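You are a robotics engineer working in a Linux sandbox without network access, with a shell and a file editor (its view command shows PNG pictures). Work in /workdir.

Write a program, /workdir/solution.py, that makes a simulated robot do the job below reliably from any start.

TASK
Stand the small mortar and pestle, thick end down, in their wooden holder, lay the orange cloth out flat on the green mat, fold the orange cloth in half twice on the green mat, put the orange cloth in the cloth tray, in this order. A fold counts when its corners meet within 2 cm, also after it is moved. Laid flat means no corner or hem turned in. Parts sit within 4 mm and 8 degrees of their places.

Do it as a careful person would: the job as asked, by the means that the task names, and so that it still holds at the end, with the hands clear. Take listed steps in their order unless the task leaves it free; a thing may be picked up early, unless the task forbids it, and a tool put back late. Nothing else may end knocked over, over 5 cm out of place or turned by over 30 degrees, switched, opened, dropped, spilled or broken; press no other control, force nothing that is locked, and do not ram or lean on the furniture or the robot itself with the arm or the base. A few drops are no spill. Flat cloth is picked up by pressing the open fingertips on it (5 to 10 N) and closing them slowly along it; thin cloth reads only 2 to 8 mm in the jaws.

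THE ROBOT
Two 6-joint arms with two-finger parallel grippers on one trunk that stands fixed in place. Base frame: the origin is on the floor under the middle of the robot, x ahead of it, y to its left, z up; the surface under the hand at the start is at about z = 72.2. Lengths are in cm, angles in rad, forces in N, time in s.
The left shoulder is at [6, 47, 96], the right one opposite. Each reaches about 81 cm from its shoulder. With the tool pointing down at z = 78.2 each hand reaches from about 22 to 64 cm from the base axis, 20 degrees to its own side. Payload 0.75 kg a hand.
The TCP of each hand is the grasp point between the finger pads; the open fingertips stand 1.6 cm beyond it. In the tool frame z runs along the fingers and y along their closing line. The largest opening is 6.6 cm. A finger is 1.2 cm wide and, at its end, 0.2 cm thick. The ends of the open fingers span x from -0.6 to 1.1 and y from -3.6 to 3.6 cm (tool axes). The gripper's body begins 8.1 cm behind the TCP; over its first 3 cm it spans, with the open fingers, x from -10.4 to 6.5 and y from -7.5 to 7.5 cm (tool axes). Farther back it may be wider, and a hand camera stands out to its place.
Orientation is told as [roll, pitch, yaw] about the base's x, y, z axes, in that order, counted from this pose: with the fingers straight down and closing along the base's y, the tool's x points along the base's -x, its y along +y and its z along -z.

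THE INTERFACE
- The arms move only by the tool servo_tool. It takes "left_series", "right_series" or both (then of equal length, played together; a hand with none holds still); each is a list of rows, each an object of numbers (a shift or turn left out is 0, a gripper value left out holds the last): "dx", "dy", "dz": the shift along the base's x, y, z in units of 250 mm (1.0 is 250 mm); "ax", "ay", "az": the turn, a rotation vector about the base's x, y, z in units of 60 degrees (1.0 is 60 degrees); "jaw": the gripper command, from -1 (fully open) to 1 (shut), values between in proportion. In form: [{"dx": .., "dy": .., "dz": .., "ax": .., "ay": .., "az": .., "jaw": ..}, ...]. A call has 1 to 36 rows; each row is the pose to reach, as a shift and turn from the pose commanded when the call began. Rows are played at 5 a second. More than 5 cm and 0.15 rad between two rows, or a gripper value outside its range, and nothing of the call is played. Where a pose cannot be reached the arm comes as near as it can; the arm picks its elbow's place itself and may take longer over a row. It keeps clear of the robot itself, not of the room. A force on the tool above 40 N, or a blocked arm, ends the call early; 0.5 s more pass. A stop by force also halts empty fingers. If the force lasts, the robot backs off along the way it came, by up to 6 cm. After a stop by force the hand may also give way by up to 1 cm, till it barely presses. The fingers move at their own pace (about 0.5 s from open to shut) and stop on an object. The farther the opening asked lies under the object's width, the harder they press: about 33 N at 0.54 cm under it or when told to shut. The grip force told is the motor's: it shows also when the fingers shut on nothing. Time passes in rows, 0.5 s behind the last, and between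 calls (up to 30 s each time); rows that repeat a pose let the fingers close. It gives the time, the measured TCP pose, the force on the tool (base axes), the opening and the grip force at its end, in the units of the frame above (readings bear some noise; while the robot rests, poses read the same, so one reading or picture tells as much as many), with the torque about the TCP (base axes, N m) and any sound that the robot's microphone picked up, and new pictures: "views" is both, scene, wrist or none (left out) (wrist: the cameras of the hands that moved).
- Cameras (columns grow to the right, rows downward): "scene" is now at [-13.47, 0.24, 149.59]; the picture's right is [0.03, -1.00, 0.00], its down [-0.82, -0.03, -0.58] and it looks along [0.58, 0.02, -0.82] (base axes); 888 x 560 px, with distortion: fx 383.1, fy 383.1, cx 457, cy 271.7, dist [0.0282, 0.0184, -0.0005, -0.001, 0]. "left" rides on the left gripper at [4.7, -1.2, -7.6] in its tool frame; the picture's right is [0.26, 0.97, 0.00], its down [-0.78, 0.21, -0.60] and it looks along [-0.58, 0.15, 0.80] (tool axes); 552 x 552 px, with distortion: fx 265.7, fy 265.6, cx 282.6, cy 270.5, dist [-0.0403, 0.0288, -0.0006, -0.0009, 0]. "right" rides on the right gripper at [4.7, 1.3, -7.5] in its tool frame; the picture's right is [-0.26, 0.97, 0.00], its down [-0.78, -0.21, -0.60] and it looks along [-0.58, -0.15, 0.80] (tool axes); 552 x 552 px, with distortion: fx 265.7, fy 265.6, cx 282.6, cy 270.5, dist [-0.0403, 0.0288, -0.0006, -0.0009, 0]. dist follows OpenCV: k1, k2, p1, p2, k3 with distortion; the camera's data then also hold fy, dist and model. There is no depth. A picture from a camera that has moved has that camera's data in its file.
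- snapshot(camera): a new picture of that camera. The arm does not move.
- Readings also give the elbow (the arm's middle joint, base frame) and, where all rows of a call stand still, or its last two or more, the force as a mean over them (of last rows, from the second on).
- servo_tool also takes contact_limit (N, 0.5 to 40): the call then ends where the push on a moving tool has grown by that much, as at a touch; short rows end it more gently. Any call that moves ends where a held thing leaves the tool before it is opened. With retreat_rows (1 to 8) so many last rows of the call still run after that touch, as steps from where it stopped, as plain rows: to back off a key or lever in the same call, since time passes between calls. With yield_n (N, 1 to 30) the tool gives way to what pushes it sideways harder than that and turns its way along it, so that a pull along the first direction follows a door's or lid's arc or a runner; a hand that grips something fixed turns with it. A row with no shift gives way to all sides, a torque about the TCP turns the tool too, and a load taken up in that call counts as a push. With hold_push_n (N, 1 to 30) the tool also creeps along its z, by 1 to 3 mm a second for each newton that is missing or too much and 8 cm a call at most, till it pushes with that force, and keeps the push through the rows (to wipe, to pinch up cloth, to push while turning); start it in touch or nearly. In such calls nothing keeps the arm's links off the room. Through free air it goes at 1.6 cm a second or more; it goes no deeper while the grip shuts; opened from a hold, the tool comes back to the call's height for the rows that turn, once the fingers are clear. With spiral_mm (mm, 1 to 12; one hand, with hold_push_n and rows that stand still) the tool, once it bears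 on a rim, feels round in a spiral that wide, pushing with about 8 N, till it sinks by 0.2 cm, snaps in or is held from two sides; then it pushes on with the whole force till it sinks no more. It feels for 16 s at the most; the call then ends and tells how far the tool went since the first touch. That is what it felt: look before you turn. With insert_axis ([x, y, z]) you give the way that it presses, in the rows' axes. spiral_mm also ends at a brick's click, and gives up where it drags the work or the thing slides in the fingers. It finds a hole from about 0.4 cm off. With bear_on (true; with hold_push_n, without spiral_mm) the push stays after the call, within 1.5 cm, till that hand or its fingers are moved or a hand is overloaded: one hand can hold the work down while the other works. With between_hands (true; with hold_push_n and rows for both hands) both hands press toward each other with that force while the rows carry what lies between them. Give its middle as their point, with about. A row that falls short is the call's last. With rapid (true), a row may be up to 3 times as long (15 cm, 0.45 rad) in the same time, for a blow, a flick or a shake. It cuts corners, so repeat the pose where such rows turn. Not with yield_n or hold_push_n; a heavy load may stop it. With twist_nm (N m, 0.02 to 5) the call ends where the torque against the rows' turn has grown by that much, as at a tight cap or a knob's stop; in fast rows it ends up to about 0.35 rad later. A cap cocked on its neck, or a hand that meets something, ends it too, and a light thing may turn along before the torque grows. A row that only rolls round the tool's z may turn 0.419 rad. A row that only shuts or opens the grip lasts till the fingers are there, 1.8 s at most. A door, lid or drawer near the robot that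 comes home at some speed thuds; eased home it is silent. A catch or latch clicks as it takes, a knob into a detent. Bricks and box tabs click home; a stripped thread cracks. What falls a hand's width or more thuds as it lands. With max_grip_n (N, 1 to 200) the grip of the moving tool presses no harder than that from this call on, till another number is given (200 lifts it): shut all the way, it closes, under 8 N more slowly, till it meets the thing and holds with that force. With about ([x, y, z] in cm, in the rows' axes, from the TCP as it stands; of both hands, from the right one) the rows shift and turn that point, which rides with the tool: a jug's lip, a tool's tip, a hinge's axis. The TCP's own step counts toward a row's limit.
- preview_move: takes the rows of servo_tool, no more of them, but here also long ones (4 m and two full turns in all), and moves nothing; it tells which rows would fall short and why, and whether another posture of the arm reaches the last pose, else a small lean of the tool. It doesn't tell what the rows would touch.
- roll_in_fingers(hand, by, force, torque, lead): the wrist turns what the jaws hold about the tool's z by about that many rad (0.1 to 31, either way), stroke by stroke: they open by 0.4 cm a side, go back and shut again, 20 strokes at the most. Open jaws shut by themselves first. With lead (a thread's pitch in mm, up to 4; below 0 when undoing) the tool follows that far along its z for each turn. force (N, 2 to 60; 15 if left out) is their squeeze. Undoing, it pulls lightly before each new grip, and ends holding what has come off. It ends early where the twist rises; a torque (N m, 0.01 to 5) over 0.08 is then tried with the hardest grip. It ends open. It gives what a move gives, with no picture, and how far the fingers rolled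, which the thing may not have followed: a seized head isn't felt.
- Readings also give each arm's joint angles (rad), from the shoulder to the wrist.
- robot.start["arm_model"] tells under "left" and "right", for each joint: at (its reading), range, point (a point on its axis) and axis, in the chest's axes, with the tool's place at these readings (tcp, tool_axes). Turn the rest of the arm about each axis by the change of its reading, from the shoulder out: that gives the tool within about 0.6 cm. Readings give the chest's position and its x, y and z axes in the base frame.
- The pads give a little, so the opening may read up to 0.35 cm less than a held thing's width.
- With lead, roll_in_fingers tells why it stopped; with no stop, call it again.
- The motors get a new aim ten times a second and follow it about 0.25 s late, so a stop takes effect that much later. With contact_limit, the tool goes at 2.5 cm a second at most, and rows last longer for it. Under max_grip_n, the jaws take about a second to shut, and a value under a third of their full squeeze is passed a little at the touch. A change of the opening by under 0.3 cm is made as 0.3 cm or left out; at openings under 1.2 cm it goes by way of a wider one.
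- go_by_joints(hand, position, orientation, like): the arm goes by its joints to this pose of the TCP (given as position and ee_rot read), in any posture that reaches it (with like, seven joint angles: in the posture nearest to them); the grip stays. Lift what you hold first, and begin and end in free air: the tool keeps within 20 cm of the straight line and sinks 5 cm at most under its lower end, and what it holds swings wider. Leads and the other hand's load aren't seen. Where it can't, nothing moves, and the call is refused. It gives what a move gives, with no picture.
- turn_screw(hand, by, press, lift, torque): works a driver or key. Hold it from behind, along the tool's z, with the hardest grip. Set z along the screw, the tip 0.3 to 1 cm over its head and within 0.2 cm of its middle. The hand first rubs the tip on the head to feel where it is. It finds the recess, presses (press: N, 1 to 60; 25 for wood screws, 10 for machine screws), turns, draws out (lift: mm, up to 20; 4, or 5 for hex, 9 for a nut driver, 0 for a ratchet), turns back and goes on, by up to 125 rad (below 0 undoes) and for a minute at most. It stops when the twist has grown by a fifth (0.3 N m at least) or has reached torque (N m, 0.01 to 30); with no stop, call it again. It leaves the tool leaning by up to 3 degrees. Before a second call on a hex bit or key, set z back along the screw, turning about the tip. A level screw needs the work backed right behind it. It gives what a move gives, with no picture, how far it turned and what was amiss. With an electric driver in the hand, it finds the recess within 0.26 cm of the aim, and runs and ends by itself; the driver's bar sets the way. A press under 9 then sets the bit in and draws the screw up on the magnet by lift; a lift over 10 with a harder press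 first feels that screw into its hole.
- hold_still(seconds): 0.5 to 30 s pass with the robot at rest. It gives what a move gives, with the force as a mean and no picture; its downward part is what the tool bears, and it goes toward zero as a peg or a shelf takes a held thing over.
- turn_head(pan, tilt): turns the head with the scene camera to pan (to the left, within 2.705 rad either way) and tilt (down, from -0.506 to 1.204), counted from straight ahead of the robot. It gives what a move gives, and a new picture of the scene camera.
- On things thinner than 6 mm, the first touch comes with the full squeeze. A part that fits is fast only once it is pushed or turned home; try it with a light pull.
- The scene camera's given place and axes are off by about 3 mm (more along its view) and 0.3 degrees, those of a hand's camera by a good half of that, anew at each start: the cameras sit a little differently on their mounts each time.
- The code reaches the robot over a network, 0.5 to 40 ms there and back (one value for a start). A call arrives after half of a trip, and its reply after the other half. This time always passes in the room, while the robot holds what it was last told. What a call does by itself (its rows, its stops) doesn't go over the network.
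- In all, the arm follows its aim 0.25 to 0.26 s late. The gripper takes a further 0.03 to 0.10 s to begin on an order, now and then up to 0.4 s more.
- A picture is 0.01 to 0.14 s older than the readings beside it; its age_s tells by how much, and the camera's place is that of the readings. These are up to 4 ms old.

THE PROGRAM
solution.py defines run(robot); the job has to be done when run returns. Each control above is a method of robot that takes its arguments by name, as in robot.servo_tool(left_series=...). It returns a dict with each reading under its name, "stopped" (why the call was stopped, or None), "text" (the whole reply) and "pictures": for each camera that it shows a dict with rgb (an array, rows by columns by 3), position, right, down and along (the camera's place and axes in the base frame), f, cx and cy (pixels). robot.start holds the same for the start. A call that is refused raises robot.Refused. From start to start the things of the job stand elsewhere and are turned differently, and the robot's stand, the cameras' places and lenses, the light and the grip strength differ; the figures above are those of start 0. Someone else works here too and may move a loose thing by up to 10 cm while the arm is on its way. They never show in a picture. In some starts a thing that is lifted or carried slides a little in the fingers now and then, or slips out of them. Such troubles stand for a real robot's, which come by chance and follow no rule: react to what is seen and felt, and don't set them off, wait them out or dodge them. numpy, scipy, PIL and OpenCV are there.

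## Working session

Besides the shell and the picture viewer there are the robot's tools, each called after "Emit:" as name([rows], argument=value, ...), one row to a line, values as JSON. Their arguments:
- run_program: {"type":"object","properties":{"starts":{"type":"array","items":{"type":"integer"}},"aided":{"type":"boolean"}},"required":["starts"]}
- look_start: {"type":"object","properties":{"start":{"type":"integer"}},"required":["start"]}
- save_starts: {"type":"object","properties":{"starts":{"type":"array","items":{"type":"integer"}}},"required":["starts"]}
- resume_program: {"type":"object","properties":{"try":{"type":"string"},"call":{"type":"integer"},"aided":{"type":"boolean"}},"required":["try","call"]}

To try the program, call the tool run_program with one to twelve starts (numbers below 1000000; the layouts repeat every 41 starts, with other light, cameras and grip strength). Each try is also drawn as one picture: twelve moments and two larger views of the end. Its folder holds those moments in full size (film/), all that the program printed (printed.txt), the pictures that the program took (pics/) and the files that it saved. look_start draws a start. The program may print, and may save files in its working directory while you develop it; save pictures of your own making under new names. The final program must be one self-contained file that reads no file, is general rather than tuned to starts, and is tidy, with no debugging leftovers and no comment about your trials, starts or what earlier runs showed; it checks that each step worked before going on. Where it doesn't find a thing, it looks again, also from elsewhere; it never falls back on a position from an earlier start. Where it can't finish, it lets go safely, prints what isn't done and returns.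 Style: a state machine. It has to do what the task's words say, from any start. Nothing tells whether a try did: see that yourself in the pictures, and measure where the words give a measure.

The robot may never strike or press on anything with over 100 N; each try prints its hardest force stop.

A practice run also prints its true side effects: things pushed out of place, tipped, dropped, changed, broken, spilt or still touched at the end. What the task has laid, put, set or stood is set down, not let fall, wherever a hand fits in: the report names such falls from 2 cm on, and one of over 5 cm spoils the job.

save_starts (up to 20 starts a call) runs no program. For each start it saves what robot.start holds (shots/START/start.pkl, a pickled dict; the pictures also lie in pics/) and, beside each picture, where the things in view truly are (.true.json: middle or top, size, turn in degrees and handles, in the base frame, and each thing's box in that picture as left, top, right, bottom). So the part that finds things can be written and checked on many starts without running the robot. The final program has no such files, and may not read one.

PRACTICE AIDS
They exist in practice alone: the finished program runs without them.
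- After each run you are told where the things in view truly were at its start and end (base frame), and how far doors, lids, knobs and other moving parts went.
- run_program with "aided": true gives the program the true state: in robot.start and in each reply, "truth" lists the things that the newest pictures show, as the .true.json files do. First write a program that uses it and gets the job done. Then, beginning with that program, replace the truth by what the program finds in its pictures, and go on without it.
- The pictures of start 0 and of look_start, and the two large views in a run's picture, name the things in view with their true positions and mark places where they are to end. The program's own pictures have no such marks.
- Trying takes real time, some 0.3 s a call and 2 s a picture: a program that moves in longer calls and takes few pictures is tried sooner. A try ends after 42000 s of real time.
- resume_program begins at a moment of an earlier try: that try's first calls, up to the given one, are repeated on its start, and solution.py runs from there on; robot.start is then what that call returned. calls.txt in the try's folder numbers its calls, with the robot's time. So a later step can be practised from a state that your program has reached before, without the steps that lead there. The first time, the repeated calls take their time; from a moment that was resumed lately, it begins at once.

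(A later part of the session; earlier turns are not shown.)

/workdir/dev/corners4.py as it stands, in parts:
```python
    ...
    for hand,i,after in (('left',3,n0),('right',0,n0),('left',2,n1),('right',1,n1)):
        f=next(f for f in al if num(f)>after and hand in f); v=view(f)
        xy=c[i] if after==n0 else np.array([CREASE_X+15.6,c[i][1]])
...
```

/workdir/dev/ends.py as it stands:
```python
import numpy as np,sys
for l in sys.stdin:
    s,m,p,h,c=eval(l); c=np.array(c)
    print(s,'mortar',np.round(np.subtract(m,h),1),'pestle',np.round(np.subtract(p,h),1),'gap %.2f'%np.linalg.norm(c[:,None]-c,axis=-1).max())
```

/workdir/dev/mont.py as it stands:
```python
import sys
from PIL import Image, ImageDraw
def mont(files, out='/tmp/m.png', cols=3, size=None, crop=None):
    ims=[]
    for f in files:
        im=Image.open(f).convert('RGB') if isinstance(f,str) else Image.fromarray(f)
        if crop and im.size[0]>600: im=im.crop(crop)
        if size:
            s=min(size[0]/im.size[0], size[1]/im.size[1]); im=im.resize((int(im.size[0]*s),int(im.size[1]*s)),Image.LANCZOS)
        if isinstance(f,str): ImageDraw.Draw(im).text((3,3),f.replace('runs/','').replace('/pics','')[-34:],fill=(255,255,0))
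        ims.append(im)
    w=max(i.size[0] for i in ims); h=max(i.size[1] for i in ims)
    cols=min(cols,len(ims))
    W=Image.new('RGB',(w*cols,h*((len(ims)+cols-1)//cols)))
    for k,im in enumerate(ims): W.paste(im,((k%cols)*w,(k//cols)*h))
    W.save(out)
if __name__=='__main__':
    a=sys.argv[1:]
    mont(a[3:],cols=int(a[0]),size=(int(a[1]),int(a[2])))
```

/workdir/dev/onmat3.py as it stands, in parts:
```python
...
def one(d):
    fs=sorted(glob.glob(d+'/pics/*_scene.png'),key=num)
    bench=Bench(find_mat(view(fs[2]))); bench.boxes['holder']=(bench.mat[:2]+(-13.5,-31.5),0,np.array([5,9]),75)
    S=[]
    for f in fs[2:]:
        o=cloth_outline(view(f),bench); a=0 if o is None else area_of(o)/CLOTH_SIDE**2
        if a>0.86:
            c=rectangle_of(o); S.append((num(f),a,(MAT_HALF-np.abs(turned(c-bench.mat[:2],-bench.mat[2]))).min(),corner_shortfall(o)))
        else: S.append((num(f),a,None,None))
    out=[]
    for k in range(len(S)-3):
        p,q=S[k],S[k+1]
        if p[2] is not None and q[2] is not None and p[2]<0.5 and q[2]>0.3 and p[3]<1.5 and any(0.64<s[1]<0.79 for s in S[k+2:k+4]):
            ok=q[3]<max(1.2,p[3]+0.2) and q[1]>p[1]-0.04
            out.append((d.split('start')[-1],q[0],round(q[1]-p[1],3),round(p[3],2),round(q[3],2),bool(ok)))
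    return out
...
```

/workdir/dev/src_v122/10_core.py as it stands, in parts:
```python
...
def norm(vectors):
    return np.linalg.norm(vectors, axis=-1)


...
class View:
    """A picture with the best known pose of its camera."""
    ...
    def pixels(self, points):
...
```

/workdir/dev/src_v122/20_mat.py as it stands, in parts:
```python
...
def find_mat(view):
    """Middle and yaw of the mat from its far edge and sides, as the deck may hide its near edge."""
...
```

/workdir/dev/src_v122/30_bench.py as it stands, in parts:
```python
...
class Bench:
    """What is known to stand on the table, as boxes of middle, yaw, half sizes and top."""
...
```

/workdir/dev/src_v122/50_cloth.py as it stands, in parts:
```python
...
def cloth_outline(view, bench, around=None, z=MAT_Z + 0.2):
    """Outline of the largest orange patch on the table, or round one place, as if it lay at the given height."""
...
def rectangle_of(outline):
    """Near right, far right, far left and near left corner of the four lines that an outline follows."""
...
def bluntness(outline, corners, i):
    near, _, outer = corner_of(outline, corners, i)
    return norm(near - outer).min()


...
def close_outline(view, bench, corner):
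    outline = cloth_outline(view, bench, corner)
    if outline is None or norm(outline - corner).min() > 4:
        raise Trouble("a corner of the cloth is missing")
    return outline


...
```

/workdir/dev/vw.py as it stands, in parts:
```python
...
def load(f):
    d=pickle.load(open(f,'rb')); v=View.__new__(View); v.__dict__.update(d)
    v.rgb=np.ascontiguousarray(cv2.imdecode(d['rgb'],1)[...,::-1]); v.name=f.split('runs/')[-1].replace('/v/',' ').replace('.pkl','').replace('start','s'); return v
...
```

```bash
cd /workdir && R=runs/122_start; python3 dev/mont.py 5 380 380 ${R}317/pics/147_left.png ${R}317/pics/168_right.png ${R}317/pics/174_right.png ${R}317/pics/183_left.png ${R}320/pics/091_right.png ${R}320/pics/100_right.png ${R}320/pics/109_right.png ${R}323/pics/091_right.png ${R}323/pics/108_right.png ${R}323/pics/124_right.png ${R}323/pics/140_right.png ${R}324/pics/054_left.png ${R}324/pics/073_left.png ${R}324/pics/122_right.png ${R}324/pics/131_right.png ${R}326/pics/091_right.png ${R}326/pics/100_right.png ${R}322/pics/578_right.png ${R}323/pics/788_right.png ${R}324/pics/954_left.png; grep -n "def pick_up" -A62 solution.py
```

```text
1048:def pick_up(rig, bench, hand, piece, place, hold):
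1049-    """Grips a piece; returns how far the hand is off its planned hold, in the tool's axes."""
1050-    arm = rig.arms[hand]
1051-    over = backed_off(hold, 4.5)
1052-    travel(rig, {hand: [raised(over, max(0, LOOKOUT_Z - 3 - over[2])), over]}, openings={hand: FULL_OPENING})
1053-    rig.settle([hand])
1054-    if not still_there(rig.look(hand), bench, piece, *place):
1055-        raise Trouble(f"the {piece.name} is not where it was")
1056-    rig.grip({hand: piece.opening})
1057-    if rig.move({hand: hold}, speed=5):
1058-        raise Trouble(f"the fingers did not get round the {piece.name}")
1059-    rig.settle([hand])
1060-    off = (arm.measured() - hold)[:3] @ tool_axes(hold) * (1, 0, 1)
1061-    rig.grip({hand: piece.width - 1.0}, steps=6)
1062-    rig.grip({hand: 0.0})
1063-    if abs(arm.width - piece.width) > 0.8:
1064-        let_go(rig, hand, piece.opening)
1065-        raise Trouble(f"the {piece.name} is not in the fingers")
1066-    return off
1067-
1068-
1069-def convey(rig, bench, hand, piece, end, hanging):
1070-    """Carries a piece that hangs so far under the fingertips to above a pose."""
1071-    for _ in range(3):
1072-        path = way_over(bench, piece, rig.arms[hand].goal, end, hanging)
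1073-        stopped = any(rig.move(reachable(rig, {hand: part}), speed=14) for part in (path[0], path))
1074-        if not holds(rig, hand, piece.width - 0.9):
1075-            raise Trouble(f"the {piece.name} slipped out of the fingers")
1076-        if not stopped:
1077-            return
1078-    raise Trouble(f"the hand with the {piece.name} keeps being stopped")
1079-
1080-
1081-def set_down(rig, hand, hold, rim):
1082-    """Lowers a held piece past a rim of that height till it stands; returns how far the hand stayed above the pose."""
1083-    arm = rig.arms[hand]
1084-    rig.move({hand: raised(hold, rim + 2.1)}, speed=6)
1085-    rig.settle([hand], 0.2 if rim else 0.6)
1086-    rig.move({hand: raised(hold, rim + 1.5)}, touching=True)
1087-    unloaded = max(arm.force[2], 0.0)
1088-    for height in np.arange(rim + 1.15, -1.6, -0.35):
1089-        if rig.move({hand: raised(hold, height)}, touching=True) or arm.force[2] > unloaded + (9 if rim else 4):
1090-            break
1091-    return arm.measured()[2] - hold[2]
1092-
1093-
1094-def let_go(rig, hand, opening):
1095-    """Takes the push off what has been set down, opens the fingers and draws them off."""
1096-    rig.move({hand: rig.arms[hand].measured()}, touching=True)
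1097-    rig.grip({hand: min(rig.arms[hand].width + 0.4, opening)})
1098-    rig.grip({hand: opening}, steps=3)
1099-    travel(rig, {hand: backed_off(rig.arms[hand].goal, 4.5)}, speed=6)
1100-
1101-
1102-def drag_mortar(rig, bench, hand, foot):
1103-    """Takes the mortar by its wall and drags it ahead, out of a place where the hand has no room to lift it."""
1104-    opening = 2.4
1105-    sides = sorted((1, -1), key=lambda side: -bench.gap("pestle", foot[:2] + (0, 4 * side)))
1106-    for side, angle, swerve in product(sides, (1.45, 1.3, 1.1), (0.0, 0.5, -0.5, 1.0, -1.0)):
1107-        wall = foot[:2] + (MORTAR.radius - 0.3) * heading(side * angle)
1108-        hold = pose(wall, foot[2] + MORTAR.height - 0.8, 0.0, (-0.45, 0))
1109-        shifts = np.outer((0, 2, 4, 6), heading(swerve))
1110-        if (bench.gap("pestle", foot[:2] + shifts[1:]).min() > MORTAR.radius + 0.5
```

View /tmp/m.png

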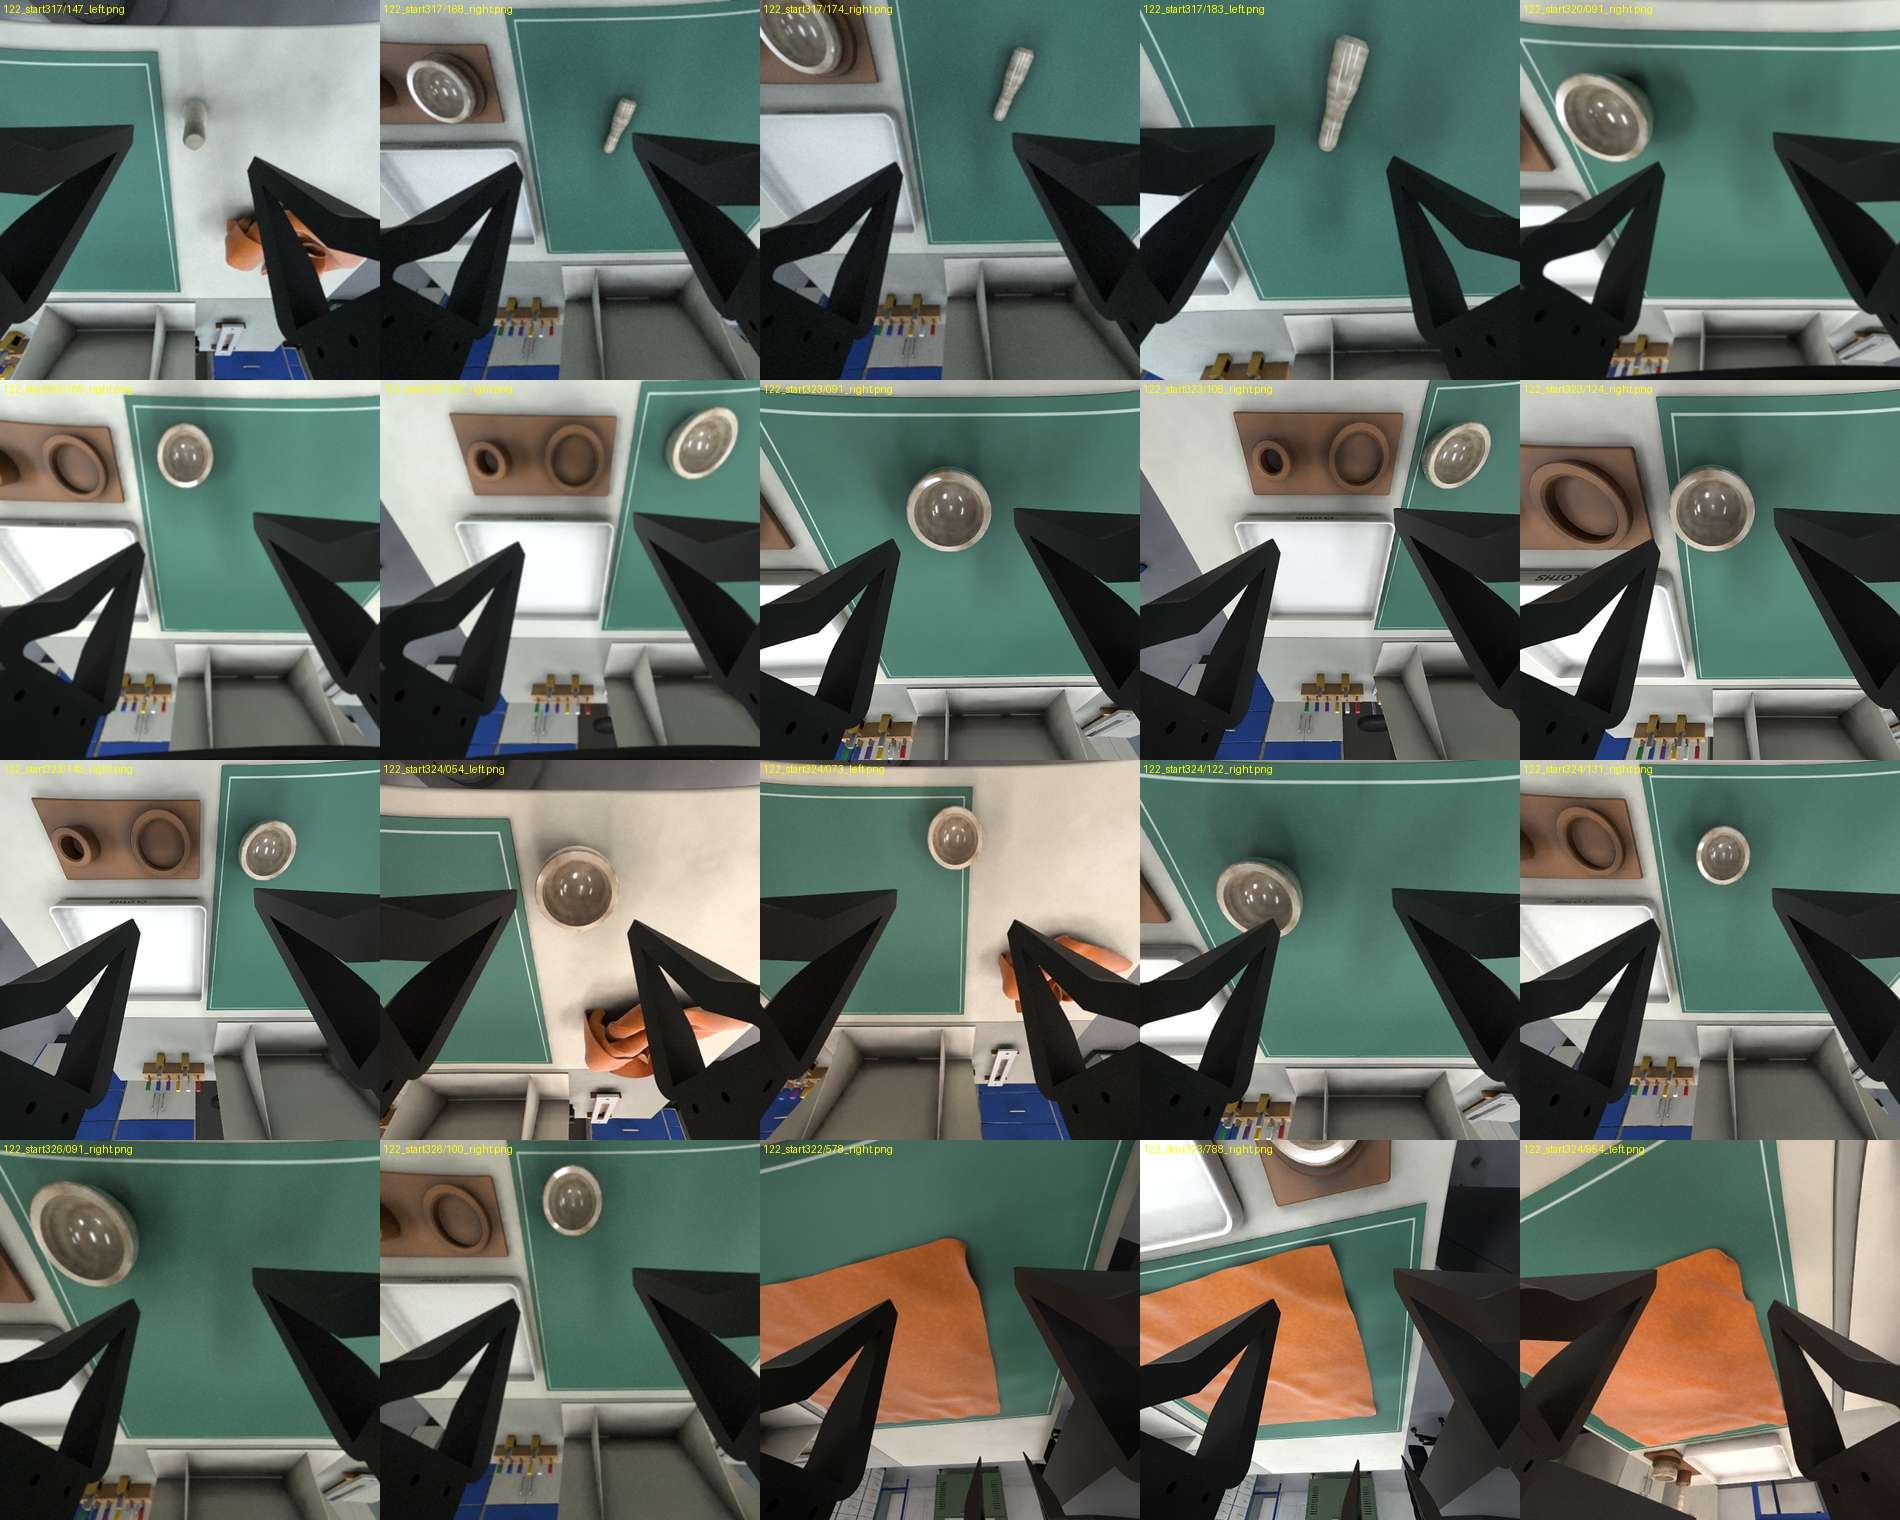

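```bash
cd /workdir/dev && cat > z324.py <<'E'
from vw import *
import json
def view(f):
    d=json.load(open(f[:-3]+'json')); d['rgb']=cv2.imread(f)[...,::-1]; return View(d)
d='/workdir/runs/122_start324/pics/'
fs=sorted(glob.glob(d+'*_scene.png'),key=lambda f:int(os.path.basename(f).split('_')[0]))
bench=Bench(find_mat(view(fs[2]))); bench.boxes['holder']=(bench.mat[:2]+(-13.5,-31.5),0,np.array([5,9]),75)
ims=[]
for f,s in (('951_scene',951),('954_left',951),('961_scene',961),('963_left',961),('964_right',961),('972_left',None)):
    v=view(d+f+'.png')
    if s: xy=rectangle_of(cloth_outline(view(d+f'{s}_scene.png'),bench))[2]
    else: xy=np.array([41.6,xy[1]])
    p=np.r_[xy-(1,1),72.5]; u=v.pixels(p); r=int(max(norm(v.pixels(p+e)-u) for e in np.eye(3)*4.5))
    im=cv2.resize(cv2.getRectSubPix(np.ascontiguousarray(v.rgb),(2*r,2*r),tuple(map(float,u))),(500,500),interpolation=cv2.INTER_CUBIC)
    cv2.putText(im,f,(2,490),0,0.7,(255,255,0),2); ims.append(im)
    if f=='954_left':
        c=rectangle_of(cloth_outline(view(d+'951_scene.png'),bench)); print(bluntness(close_outline(v,bench,c[2]),c,2))
mont(ims,cols=3)
E
python3 z324.py
```

```text
1.1182267772941314
```

View /tmp/m.png

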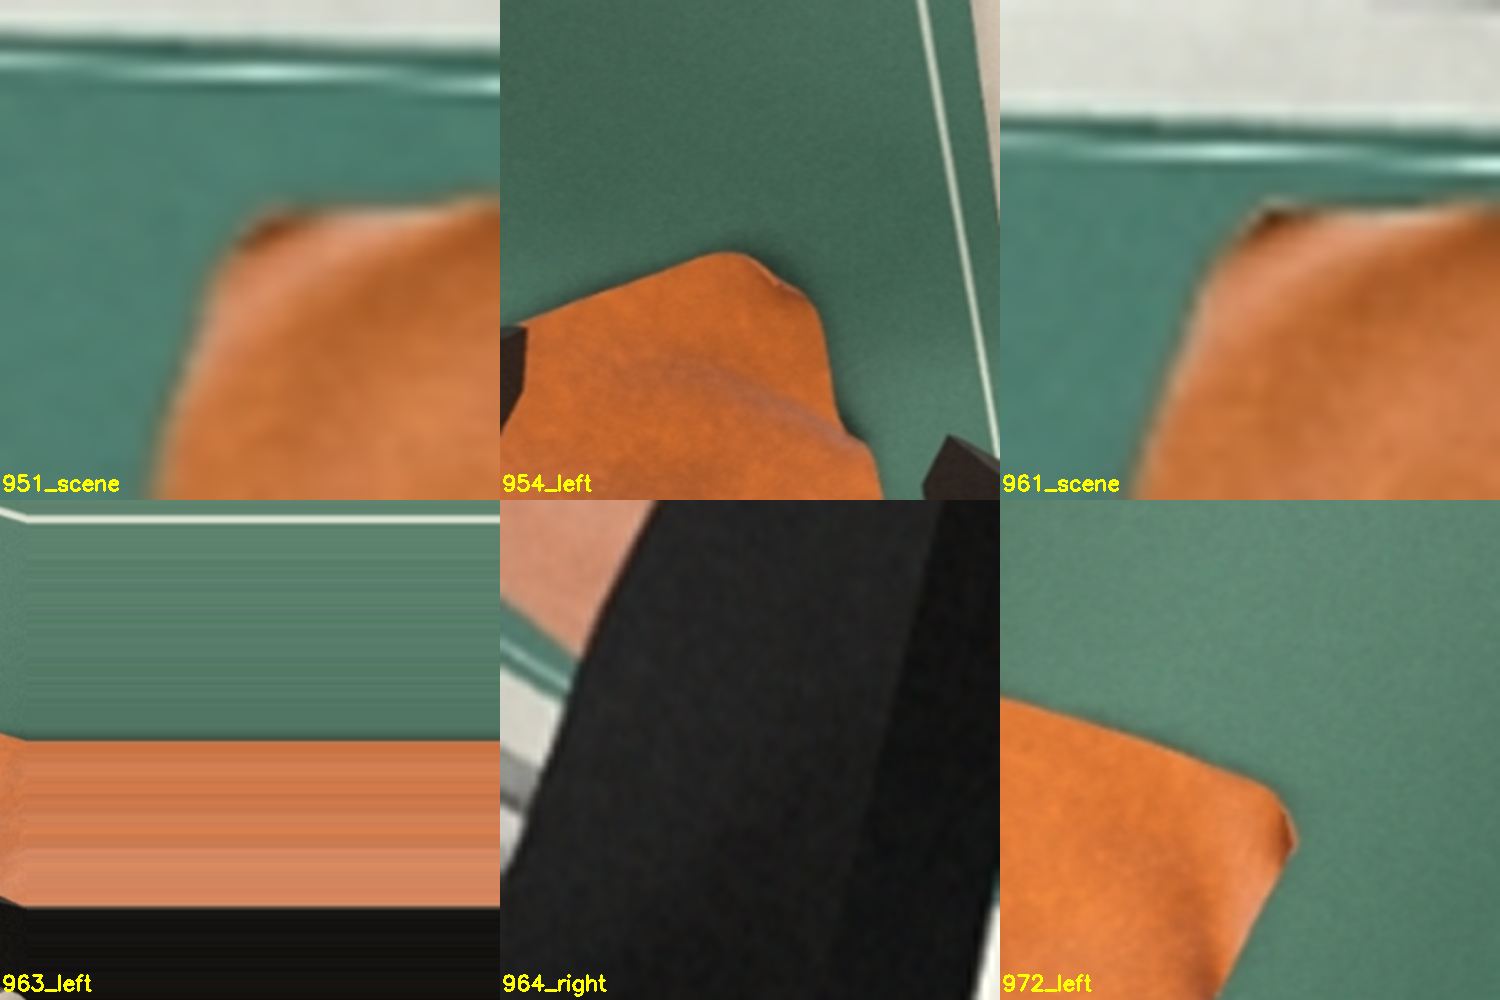

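Emit:
run_program(starts=[329,330,331,332,333,334,335,336,337,338,339,340])

```text
start 329: the program ran to its end; ended at 730 s after 491 calls; force stops 0; side effects: none; picture: runs/123_start329/film.png
truly, at the start (base frame, cm): small cream mortar middle [27.0, 35.4, 73.7], turned -101.0 degrees; small cream pestle middle [26.9, 50.8, 75.5], turned -38.0 degrees; orange cloth middle [40.0, 44.3, 74.1], its own corners [[47.2, 44.2, 72.1], [41.4, 35.3, 72.1], [36.5, 46.5, 77.0], [36.4, 57.1, 72.3]], 20% lying open; green mat top [36.5, 8.0, 72.2], turned -90.0 degrees; cloth tray top [40.0, -24.5, 72.4], turned -90.0 degrees; wooden mortar holder middle [23.0, -23.5, 73.7], turned -90.0 degrees; cloth tray middle [40.0, -24.5, 73.2], turned -90.0 degrees
truly, at the end (base frame, cm): small cream mortar middle [23.0, -19.2, 74.5], turned -103.0 degrees; small cream pestle middle [23.0, -28.2, 76.3], turned -37.0 degrees; orange cloth middle [41.1, -25.0, 72.9], its own corners [[33.3, -17.6, 72.8], [33.2, -18.1, 72.9], [33.6, -17.2, 72.5], [34.5, -17.0, 72.7]], 25% lying open; green mat top [36.5, 8.0, 72.2], turned -90.0 degrees; cloth tray top [40.0, -24.5, 72.4], turned -90.0 degrees; wooden mortar holder middle [23.0, -23.4, 73.7], turned -90.0 degrees; cloth tray middle [40.0, -24.5, 73.2], turned -90.0 degrees

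start 330: the program ran to its end; ended at 1071 s after 634 calls; force stops 0; side effects: none; picture: runs/123_start330/film.png
truly, at the start (base frame, cm): small cream mortar middle [27.3, 23.6, 73.7], turned -104.0 degrees; small cream pestle middle [28.9, 34.0, 75.5], turned -71.0 degrees; orange cloth middle [34.4, 29.0, 74.3], its own corners [[40.5, 27.0, 72.3], [33.2, 20.1, 72.1], [30.8, 25.4, 75.9], [38.0, 41.0, 72.2]], 20% lying open; green mat top [36.5, -7.0, 72.2], turned -90.0 degrees; cloth tray top [40.0, -39.5, 72.4], turned -90.0 degrees
truly, at the end (base frame, cm): small cream mortar middle [23.1, -34.2, 74.5], turned -116.0 degrees; small cream pestle middle [23.1, -43.3, 76.3], turned -84.0 degrees; orange cloth middle [38.6, -41.0, 72.9], its own corners [[30.1, -35.1, 74.4], [30.1, -35.4, 73.3], [30.1, -35.2, 73.5], [30.1, -34.9, 74.1]], 26% lying open; green mat top [36.5, -7.0, 72.2], turned -90.0 degrees; cloth tray top [40.0, -39.5, 72.4], turned -90.0 degrees; wooden mortar holder middle [23.1, -38.5, 73.7], turned -89.0 degrees; cloth tray middle [40.0, -39.5, 73.2], turned -90.0 degrees

start 331: the program ran to its end; ended at 1831 s after 1028 calls; force stops 0; side effects: none; picture: runs/123_start331/film.png
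truly, at the start (base frame, cm): small cream mortar middle [28.4, 29.6, 73.7], turned -89.0 degrees; small cream pestle middle [23.9, 39.4, 75.5], turned 176.0 degrees; orange cloth middle [39.2, 35.7, 73.8], its own corners [[44.5, 31.4, 72.1], [35.0, 28.9, 72.1], [39.9, 28.5, 78.1], [44.3, 47.7, 72.1]], 26% lying open; green mat top [36.5, 3.0, 72.2], turned -90.0 degrees; cloth tray top [40.0, -29.5, 72.4], turned -90.0 degrees; wooden mortar holder middle [23.0, -28.5, 73.7], turned -90.0 degrees; cloth tray middle [40.0, -29.5, 73.2], turned -90.0 degrees
truly, at the end (base frame, cm): small cream mortar middle [22.6, -24.6, 74.5], turned -91.0 degrees; small cream pestle middle [22.7, -33.7, 76.3], turned -3.0 degrees; orange cloth middle [40.3, -30.6, 72.8], its own corners [[32.8, -23.2, 72.8], [32.4, -23.1, 72.6], [32.8, -23.5, 73.0], [33.0, -22.7, 72.9]], 27% lying open; green mat top [36.5, 3.0, 72.2], turned -90.0 degrees; cloth tray top [40.0, -29.5, 72.4], turned -90.0 degrees; wooden mortar holder middle [22.7, -28.8, 73.7], turned -89.0 degrees; cloth tray middle [40.0, -29.5, 73.2], turned -90.0 degrees

start 332: the program ran to its end; ended at 1820 s after 1045 calls; force stops 0; side effects: none; picture: runs/123_start332/film.png
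truly, at the start (base frame, cm): small cream mortar middle [26.1, 21.5, 73.7], turned -74.0 degrees; small cream pestle middle [25.9, 34.0, 75.5], turned -40.0 degrees; orange cloth middle [39.8, 30.0, 74.7], its own corners [[46.4, 27.0, 72.1], [39.9, 20.6, 72.2], [38.6, 25.5, 78.8], [38.2, 43.9, 72.1]], 18% lying open; green mat top [36.5, -7.0, 72.2], turned -90.0 degrees; cloth tray top [40.0, -39.5, 72.4], turned -90.0 degrees
truly, at the end (base frame, cm): small cream mortar middle [22.7, -34.4, 74.5], turned -75.0 degrees; small cream pestle middle [22.5, -43.4, 76.3], turned -30.0 degrees; orange cloth middle [40.8, -38.4, 72.8], its own corners [[34.5, -29.8, 72.7], [34.4, -29.6, 72.5], [34.3, -30.6, 73.1], [35.0, -29.6, 72.8]], 26% lying open; green mat top [36.5, -7.0, 72.2], turned -90.0 degrees; cloth tray top [40.0, -39.5, 72.4], turned -90.0 degrees; wooden mortar holder middle [22.7, -38.5, 73.7], turned -91.0 degrees; cloth tray middle [40.0, -39.5, 73.2], turned -90.0 degrees

start 333: the program ran to its end; ended at 655 s after 437 calls; force stops 0; side effects: none; picture: runs/123_start333/film.png
truly, at the start (base frame, cm): small cream mortar middle [25.4, 21.0, 73.7], turned -96.0 degrees; small cream pestle middle [25.1, 28.3, 75.5], turned -97.0 degrees; orange cloth middle [40.5, 25.7, 73.9], its own corners [[45.3, 21.0, 72.3], [36.0, 20.7, 72.1], [41.4, 18.0, 77.3], [47.0, 36.7, 72.1]], 27% lying open; green mat top [36.5, -7.0, 72.2], turned -90.0 degrees; cloth tray top [40.0, -39.5, 72.4], turned -90.0 degrees; wooden mortar holder middle [23.0, -38.5, 73.7], turned -90.0 degrees; cloth tray middle [40.0, -39.5, 73.2], turned -90.0 degrees; leaflet middle [71.1, -4.0, 85.3], turned 90.0 degrees
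truly, at the end (base frame, cm): small cream mortar middle [23.3, -34.3, 74.5], turned -104.0 degrees; small cream pestle middle [23.0, -43.3, 76.3], turned -86.0 degrees; orange cloth middle [40.8, -38.7, 72.8], its own corners [[35.0, -30.1, 72.7], [34.3, -29.8, 72.7], [34.6, -30.7, 73.7], [35.0, -29.7, 72.9]], 26% lying open; green mat top [36.5, -7.0, 72.2], turned -90.0 degrees; cloth tray top [40.0, -39.5, 72.4], turned -90.0 degrees; wooden mortar holder middle [23.2, -38.5, 73.7], turned -91.0 degrees; cloth tray middle [40.0, -39.5, 73.2], turned -90.0 degrees

start 334: the program ran to its end; ended at 799 s after 515 calls; force stops 0; side effects: none; picture: runs/123_start334/film.png
truly, at the start (base frame, cm): small cream mortar middle [33.3, 34.3, 73.7], turned -107.0 degrees; small cream pestle middle [25.7, 46.7, 75.5], turned 114.0 degrees; orange cloth middle [46.1, 40.1, 74.2], its own corners [[52.3, 38.0, 72.2], [44.3, 33.7, 72.1], [43.5, 42.2, 75.4], [45.5, 54.4, 72.1]], 21% lying open; green mat top [41.5, 8.0, 72.2], turned -90.0 degrees; cloth tray top [45.0, -24.5, 72.4], turned -90.0 degrees; wooden mortar holder middle [28.0, -23.5, 73.7], turned -90.0 degrees; cloth tray middle [45.0, -24.5, 73.2], turned -90.0 degrees
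truly, at the end (base frame, cm): small cream mortar middle [28.1, -19.0, 74.5], turned -107.0 degrees; small cream pestle middle [28.1, -27.9, 76.3], turned -64.0 degrees; orange cloth middle [46.3, -24.5, 72.8], its own corners [[39.1, -16.5, 72.5], [39.2, -16.2, 72.8], [39.5, -16.4, 72.9], [39.9, -16.8, 73.1]], 26% lying open; green mat top [41.5, 8.0, 72.2], turned -90.0 degrees; cloth tray top [45.0, -24.5, 72.4], turned -90.0 degrees; wooden mortar holder middle [28.1, -23.2, 73.7], turned -90.0 degrees; cloth tray middle [45.0, -24.5, 73.2], turned -90.0 degrees

start 335: the program ran to its end; ended at 3131 s after 1697 calls; force stops 0; side effects: none; picture: runs/123_start335/film.png
truly, at the start (base frame, cm): small cream mortar middle [26.0, 38.3, 73.7], turned -70.0 degrees; small cream pestle middle [26.4, 50.8, 75.5], turned -6.0 degrees; orange cloth middle [48.7, 43.8, 74.2], its own corners [[54.7, 39.8, 72.1], [46.8, 34.9, 72.1], [44.1, 41.0, 77.0], [53.9, 55.8, 72.1]], 22% lying open; green mat top [41.5, 8.0, 72.2], turned -90.0 degrees; cloth tray top [45.0, -24.5, 72.4], turned -90.0 degrees; wooden mortar holder middle [28.0, -23.5, 73.7], turned -90.0 degrees; cloth tray middle [45.0, -24.5, 73.2], turned -90.0 degrees
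truly, at the end (base frame, cm): small cream mortar middle [28.1, -19.2, 74.5], turned -70.0 degrees; small cream pestle middle [28.0, -28.3, 76.3], turned -3.0 degrees; orange cloth middle [46.5, -24.9, 72.8], its own corners [[40.0, -17.3, 73.9], [39.4, -16.9, 72.9], [39.3, -17.3, 72.9], [39.9, -16.7, 72.9]], 25% lying open; green mat top [41.5, 8.0, 72.2], turned -90.0 degrees; cloth tray top [45.0, -24.5, 72.4], turned -90.0 degrees; wooden mortar holder middle [28.0, -23.5, 73.7], turned -90.0 degrees; cloth tray middle [45.0, -24.5, 73.2], turned -90.0 degrees

start 336: the program ran to its end; ended at 1050 s after 637 calls; force stops 0; side effects: none; picture: runs/123_start336/film.png
truly, at the start (base frame, cm): small cream mortar middle [32.5, 35.2, 73.7], turned -96.0 degrees; small cream pestle middle [27.6, 46.5, 75.5], turned 39.0 degrees; orange cloth middle [47.3, 43.9, 74.1], its own corners [[53.7, 40.7, 72.5], [46.0, 34.6, 72.1], [45.0, 45.0, 78.5], [51.3, 57.1, 72.2]], 22% lying open; green mat top [41.5, 8.0, 72.2], turned -90.0 degrees; cloth tray top [45.0, -24.5, 72.4], turned -90.0 degrees; wooden mortar holder middle [28.0, -23.5, 73.7], turned -90.0 degrees; cloth tray middle [45.0, -24.5, 73.2], turned -90.0 degrees
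truly, at the end (base frame, cm): small cream mortar middle [28.1, -19.2, 74.5], turned -96.0 degrees; small cream pestle middle [28.0, -28.2, 76.3], turned 38.0 degrees; orange cloth middle [45.2, -25.6, 72.8], its own corners [[37.1, -18.5, 72.5], [37.3, -18.5, 72.7], [37.5, -18.1, 73.4], [37.1, -19.0, 73.1]], 26% lying open; green mat top [41.5, 8.0, 72.2], turned -90.0 degrees; cloth tray top [45.0, -24.5, 72.4], turned -90.0 degrees; wooden mortar holder middle [28.0, -23.4, 73.7], turned -90.0 degrees; cloth tray middle [45.0, -24.5, 73.2], turned -90.0 degrees

start 337: the program ran to its end; ended at 697 s after 444 calls; force stops 0; side effects: none; picture: runs/123_start337/film.png
truly, at the start (base frame, cm): small cream mortar middle [31.2, 35.5, 73.7], turned -95.0 degrees; small cream pestle middle [24.6, 34.8, 75.5], turned -112.0 degrees; orange cloth middle [47.7, 41.5, 73.9], its own corners [[53.8, 38.5, 72.3], [44.0, 34.8, 72.1], [42.8, 40.3, 76.3], [53.7, 51.7, 72.1]], 20% lying open; green mat top [41.5, 8.0, 72.2], turned -90.0 degrees; cloth tray top [45.0, -24.5, 72.4], turned -90.0 degrees; wooden mortar holder middle [28.0, -23.5, 73.7], turned -90.0 degrees; cloth tray middle [45.0, -24.5, 73.2], turned -90.0 degrees
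truly, at the end (base frame, cm): small cream mortar middle [28.1, -19.2, 74.5], turned -93.0 degrees; small cream pestle middle [27.9, -28.3, 76.3], turned -112.0 degrees; orange cloth middle [44.8, -25.7, 72.8], its own corners [[36.0, -19.6, 73.1], [36.7, -19.0, 72.5], [37.1, -18.7, 72.6], [36.2, -19.0, 72.6]], 26% lying open; green mat top [41.5, 8.0, 72.2], turned -90.0 degrees; cloth tray top [45.0, -24.5, 72.4], turned -90.0 degrees; wooden mortar holder middle [28.0, -23.5, 73.7], turned -91.0 degrees; cloth tray middle [45.0, -24.5, 73.2], turned -90.0 degrees

start 338: the program ran to its end; ended at 3572 s after 1956 calls; force stops 0; side effects: none; picture: runs/123_start338/film.png
truly, at the start (base frame, cm): small cream mortar middle [25.7, 35.1, 73.7], turned -73.0 degrees; small cream pestle middle [45.6, 34.0, 75.5], turned -92.0 degrees; orange cloth middle [40.1, 44.7, 74.1], its own corners [[46.8, 42.3, 72.5], [38.5, 37.4, 72.1], [37.8, 44.1, 79.0], [44.4, 56.1, 72.1]], 22% lying open; green mat top [41.5, 8.0, 72.2], turned -90.0 degrees; cloth tray top [45.0, -24.5, 72.4], turned -90.0 degrees; wooden mortar holder middle [28.0, -23.5, 73.7], turned -90.0 degrees; cloth tray middle [45.0, -24.5, 73.2], turned -90.0 degrees
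truly, at the end (base frame, cm): small cream mortar middle [28.4, -18.8, 74.5], turned -73.0 degrees; small cream pestle middle [28.3, -27.7, 76.3], turned -91.0 degrees; orange cloth middle [45.1, -25.7, 72.8], its own corners [[37.0, -19.1, 73.0], [36.7, -19.4, 72.9], [36.6, -19.4, 73.6], [36.8, -19.1, 73.7]], 26% lying open; green mat top [41.5, 8.0, 72.2], turned -90.0 degrees; cloth tray top [45.0, -24.5, 72.4], turned -90.0 degrees; wooden mortar holder middle [28.4, -23.0, 73.7], turned -91.0 degrees; cloth tray middle [45.0, -24.5, 73.2], turned -90.0 degrees

start 339: the program ran to its end; ended at 1451 s after 812 calls; force stops 0; side effects: none; picture: runs/123_start339/film.png
truly, at the start (base frame, cm): small cream mortar middle [26.0, 36.5, 73.7], turned -98.0 degrees; small cream pestle middle [34.3, 55.0, 75.5], turned -49.0 degrees; orange cloth middle [47.7, 42.7, 74.0], its own corners [[52.3, 38.8, 72.2], [43.6, 35.4, 72.1], [51.7, 35.9, 77.2], [53.9, 51.6, 72.1]], 26% lying open; green mat top [41.5, 8.0, 72.2], turned -90.0 degrees; cloth tray top [45.0, -24.5, 72.4], turned -90.0 degrees; wooden mortar holder middle [28.0, -23.5, 73.7], turned -90.0 degrees; cloth tray middle [45.0, -24.5, 73.2], turned -90.0 degrees
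truly, at the end (base frame, cm): small cream mortar middle [28.1, -19.1, 74.5], turned -97.0 degrees; small cream pestle middle [28.0, -28.2, 76.3], turned -50.0 degrees; orange cloth middle [45.3, -24.3, 72.8], its own corners [[37.7, -16.4, 72.5], [38.0, -17.0, 73.0], [38.3, -16.5, 72.9], [38.2, -16.4, 72.6]], 26% lying open; green mat top [41.5, 8.0, 72.2], turned -90.0 degrees; cloth tray top [45.0, -24.5, 72.4], turned -90.0 degrees; wooden mortar holder middle [28.0, -23.4, 73.7], turned -90.0 degrees; cloth tray middle [45.0, -24.5, 73.2], turned -90.0 degrees

start 340: the program ran to its end; ended at 825 s after 508 calls; force stops 0; side effects: none; picture: runs/123_start340/film.png
truly, at the start (base frame, cm): small cream mortar middle [22.4, 29.6, 73.7], turned -96.0 degrees; small cream pestle middle [24.2, 36.1, 75.5], turned -118.0 degrees; orange cloth middle [38.6, 37.3, 73.8], its own corners [[44.8, 34.3, 72.4], [36.8, 30.4, 72.1], [47.1, 38.0, 73.1], [42.5, 49.9, 72.2]], 25% lying open; green mat top [36.5, 3.0, 72.2], turned -90.0 degrees; cloth tray top [40.0, -29.5, 72.4], turned -90.0 degrees; cloth tray middle [40.0, -29.5, 73.2], turned -90.0 degrees; wooden mortar holder middle [23.0, -28.5, 73.7], turned -90.0 degrees; leaflet middle [71.1, 6.0, 85.3], turned 90.0 degrees
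truly, at the end (base frame, cm): small cream mortar middle [23.1, -24.5, 74.5], turned -67.0 degrees; small cream pestle middle [23.0, -33.5, 76.3], turned -119.0 degrees; orange cloth middle [39.6, -30.9, 72.8], its own corners [[31.1, -25.2, 72.6], [31.5, -24.9, 72.5], [30.7, -24.8, 73.2], [30.5, -24.7, 72.5]], 26% lying open; green mat top [36.5, 3.0, 72.2], turned -90.0 degrees; cloth tray top [40.0, -29.5, 72.4], turned -90.0 degrees; wooden mortar holder middle [23.0, -28.7, 73.7], turned -90.0 degrees; cloth tray middle [40.0, -29.5, 73.2], turned -90.0 degrees
```

```bash
cd /workdir/dev && cat ../runs/123_*/printed.txt; python3 ends.py <<'E'
329,[23.0,-19.2],[23.0,-28.2],[23.0,-23.4],[[33.3,-17.6,72.8],[33.2,-18.1,72.9],[33.6,-17.2,72.5],[34.5,-17.0,72.7]]
330,[23.1,-34.2],[23.1,-43.3],[23.1,-38.5],[[30.1,-35.1,74.4],[30.1,-35.4,73.3],[30.1,-35.2,73.5],[30.1,-34.9,74.1]]
331,[22.6,-24.6],[22.7,-33.7],[22.7,-28.8],[[32.8,-23.2,72.8],[32.4,-23.1,72.6],[32.8,-23.5,73.0],[33.0,-22.7,72.9]]
332,[22.7,-34.4],[22.5,-43.4],[22.7,-38.5],[[34.5,-29.8,72.7],[34.4,-29.6,72.5],[34.3,-30.6,73.1],[35.0,-29.6,72.8]]
333,[23.3,-34.3],[23.0,-43.3],[23.2,-38.5],[[35.0,-30.1,72.7],[34.3,-29.8,72.7],[34.6,-30.7,73.7],[35.0,-29.7,72.9]]
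334,[28.1,-19.0],[28.1,-27.9],[28.1,-23.2],[[39.1,-16.5,72.5],[39.2,-16.2,72.8],[39.5,-16.4,72.9],[39.9,-16.8,73.1]]
335,[28.1,-19.2],[28.0,-28.3],[28.0,-23.5],[[40.0,-17.3,73.9],[39.4,-16.9,72.9],[39.3,-17.3,72.9],[39.9,-16.7,72.9]]
336,[28.1,-19.2],[28.0,-28.2],[28.0,-23.4],[[37.1,-18.5,72.5],[37.3,-18.5,72.7],[37.5,-18.1,73.4],[37.1,-19.0,73.1]]
337,[28.1,-19.2],[27.9,-28.3],[28.0,-23.5],[[36.0,-19.6,73.1],[36.7,-19.0,72.5],[37.1,-18.7,72.6],[36.2,-19.0,72.6]]
338,[28.4,-18.8],[28.3,-27.7],[28.4,-23.0],[[37.0,-19.1,73.0],[36.7,-19.4,72.9],[36.6,-19.4,73.6],[36.8,-19.1,73.7]]
339,[28.1,-19.1],[28.0,-28.2],[28.0,-23.4],[[37.7,-16.4,72.5],[38.0,-17.0,73.0],[38.3,-16.5,72.9],[38.2,-16.4,72.6]]
340,[23.1,-24.5],[23.0,-33.5],[23.0,-28.7],[[31.1,-25.2,72.6],[31.5,-24.9,72.5],[30.7,-24.8,73.2],[30.5,-24.7,72.5]]
E
python3 steps.py 123; cp /tmp/m.png /tmp/m_s.png; python3 onmat.py 123
sed -i 's/f=next(f for f in al if num(f)>after and hand in f); v=view(f)/f=next(f for f in al if num(f)>after and hand in f) if after==n1 else next(g if hand=="left" else h for g,h in zip(al,al[1:]) if num(g)>after and "left" in g and "right" in h and num(h)==num(g)+1); v=view(f)/' corners4.py; python3 corners4.py 123; cp /tmp/m.png /tmp/m_c.png
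cd ..; for n in $(seq 329 340); do echo -n "$n: "; ls runs/123_start$n/pics/*.png | xargs -n1 basename | sort -n | sed 's/.png//; s/_scene/S/; s/_left/l/; s/_right/r/' | head -66 | tail -n +26 | tr '\n' ' '; echo; done
```

```text
329 mortar [0.  4.2] pestle [ 0.  -4.8] gap 1.71
330 mortar [0.  4.3] pestle [ 0.  -4.8] gap 1.14
331 mortar [-0.1  4.2] pestle [ 0.  -4.9] gap 0.83
332 mortar [0.  4.1] pestle [-0.2 -4.9] gap 1.26
333 mortar [0.1 4.2] pestle [-0.2 -4.8] gap 1.38
334 mortar [0.  4.2] pestle [ 0.  -4.7] gap 1.04
335 mortar [0.1 4.3] pestle [ 0.  -4.8] gap 1.23
336 mortar [0.1 4.2] pestle [ 0.  -4.8] gap 1.06
337 mortar [0.1 4.3] pestle [-0.1 -4.8] gap 1.51
338 mortar [0.  4.2] pestle [-0.1 -4.7] gap 0.86
339 mortar [0.1 4.3] pestle [ 0.  -4.8] gap 0.84
340 mortar [0.1 4.2] pestle [ 0.  -4.8] gap 1.07
329 [-0.2, -2.2, -2.4, 0.6, -2.3] ............FFFFF.SSSS.PPPPPPPP
330 [-1.2, -2.8, -2.8, 0.3, -2.6] ...........FFFFF.FFF.SS...S..FFFFF.SSS.PPPPP.PP
331 [-3.5, -0.7, -1.0, 0.2, -3.0] .........FFFF.SSS..FFFFF.SSS.PP....FFF.FF.FFFFFF.SSS.PP........FFFFF.SSS.PPPPP.PP
332 [-2.1, 1.1, -2.7] ...................FFF.SSS.PP........FFFFFFF.SSS.PP.....FFF.SSS.PPPPPPPP
333 [-3.5, -4.8, -2.0, 0.8, -2.2] ............FFFFF.SSS.PPPPPPPP
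334 [1.4, 3.2, 2.0] ................FFF.SSS.PPPPPPPP
335 [-1.1, -1.3, 0.9] ..........FF.FFF.FFF.FFFFFFFFF.FF.......FFFF.FF.SSFF.SS..FFF.SS........FFF.SS.FFFFFFF.FFFFF.SSS.PP...FFFF.SSS.PP..S.FFF.FFF.SSS.PPPPP.PP
336 [2.4, 1.6, 2.1] ..............FFFFFFFF.SS.......FFF.SSS.PPPPPPPP
337 [1.5, 1.4] .........FFFFF.FF.SSS.PPPPP.PP
338 [-1.4, -2.7, -0.0, 0.8] ..........FF.SSS.PP...FFFFFFFFFFFF..FFF..FFFF.FFF....FFFF.FFF.FFFF.FFFFF.FF.............F.SSS.PP................FFFFFFFF.FF.SSS.PP.......FFFF.SSSS.PPPPPPPP
339 [1.6, 1.0, 3.0, 1.6, 3.0, 1.8, 2.6, 2.6, 2.6] .........F.F.FFFFFF..............FFFF.FFFFFFFFF.SSS.PPPPPPPP
340 [-3.1, -0.7, 1.3, -1.5, 0.9, -2.9] ........FFFFFF.SS..FFFFFF.SSS.PPPPP.PP
329: 049l 051l 053l 056l 058l 060l 063l 065l 067l 071r 073r 076r 078r 080r 083r 085r 088r 090r 092r 095r 097r 101l 103l 105l 108l 110l 112l 117l 143r 145r 147r 154r 159S 160S 161S 163r 165r 167r 170r 172r 179r 
330: 049l 053l 077r 079r 082r 087r 097r 117r 119r 123l 125l 128l 152r 154r 156r 163r 171r 195r 197r 199S 201l 208l 219l 222S 224l 235l 238S 240l 251l 253S 255l 256r 271S 274l 275r 281S 324S 330S 336S 339r 346S 
331: 074r 076r 078r 082r 094r 111r 113r 117l 119l 122l 149r 151r 161r 185r 187r 190r 197r 207r 230r 232r 234S 236l 243l 255l 257S 259l 260r 272S 277l 278r 280S 282l 283r 295S 298l 299r 305S 311S 317S 323S 325l 
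332: 049l 053l 080r 082r 085r 090r 099r 119r 121r 124l 127l 131l 155r 157r 159r 166r 178r 200r 202r 205r 213r 223r 246r 248r 250S 252l 263l 266S 268l 269r 276l 277r 288S 293l 294r 296S 298l 299r 314S 319l 320r 
333: 052S 053S 054S 056l 058l 061l 063l 069l 091r 093r 096r 098r 100r 104r 117r 137r 139r 143l 145l 151l 175r 178r 180r 185r 197r 214r 216r 218S 220l 232l 234S 236l 237r 251S 256l 262r 268S 270l 271r 284S 287l 
334: 076r 078r 081r 084r 096r 119r 121r 125l 127l 130l 157r 159r 170r 183S 184S 185S 187r 189r 199r 225r 227r 230r 233r 244r 266r 268r 270S 272l 284l 286S 288l 289r 300S 305l 306r 313S 315l 316r 327S 332l 337r 
335: 048l 053l 079r 081r 084r 089r 099r 118r 120r 124l 126l 129l 154r 156r 158r 165r 175r 198r 200r 202S 204l 216l 218S 220l 221r 228r 241S 246l 247r 250S 256S 258l 259r 273S 276l 277r 279S 295S 306S 312S 318S 
336: 074r 076r 078r 085r 090S 091S 092S 094r 096r 099r 101r 103r 109r 117r 138r 140r 143l 146l 149l 174r 177r 179r 184r 194r 217r 219r 221S 223l 235l 237S 239l 250l 253S 255l 266l 268S 270l 271r 282S 287l 288r 
337: 049l 052l 076r 078r 081r 087r 098r 118r 120r 124l 126l 130l 155r 157r 159r 162r 173r 195r 198r 200S 202l 214l 216S 218l 219r 232S 237l 238r 245S 247l 248r 255r 268S 271l 272r 274S 280S 291S 294r 302S 305r 
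338: 049l 052l 080r 082r 085r 090r 100r 120r 123r 126l 128l 133l 156r 159r 161r 167r 176r 199r 202r 204S 206l 218l 224S 226l 238l 240S 242l 243r 254S 259l 260r 262S 264l 265r 280S 283l 284r 286S 292S 294l 295r 
339: 049l 055l 081r 083r 085r 092r 104r 124r 126r 129l 132l 135l 161r 163r 165r 173r 184r 208r 210r 212S 214l 226l 228S 230l 231r 245S 250l 251r 254S 256l 257r 270S 273l 274r 280S 305S 311S 313l 314r 326S 329l 
340: 049l 053l 078r 080r 083r 086r 095r 114r 116r 120l 122l 125l 150r 153r 155r 160r 169r 191r 194r 196S 198l 210l 212S 214l 215r 234S 239l 240r 243S 245l 246r 259S 262l 263r 265S 271S 277S 283S 289S 291l 292r 
```

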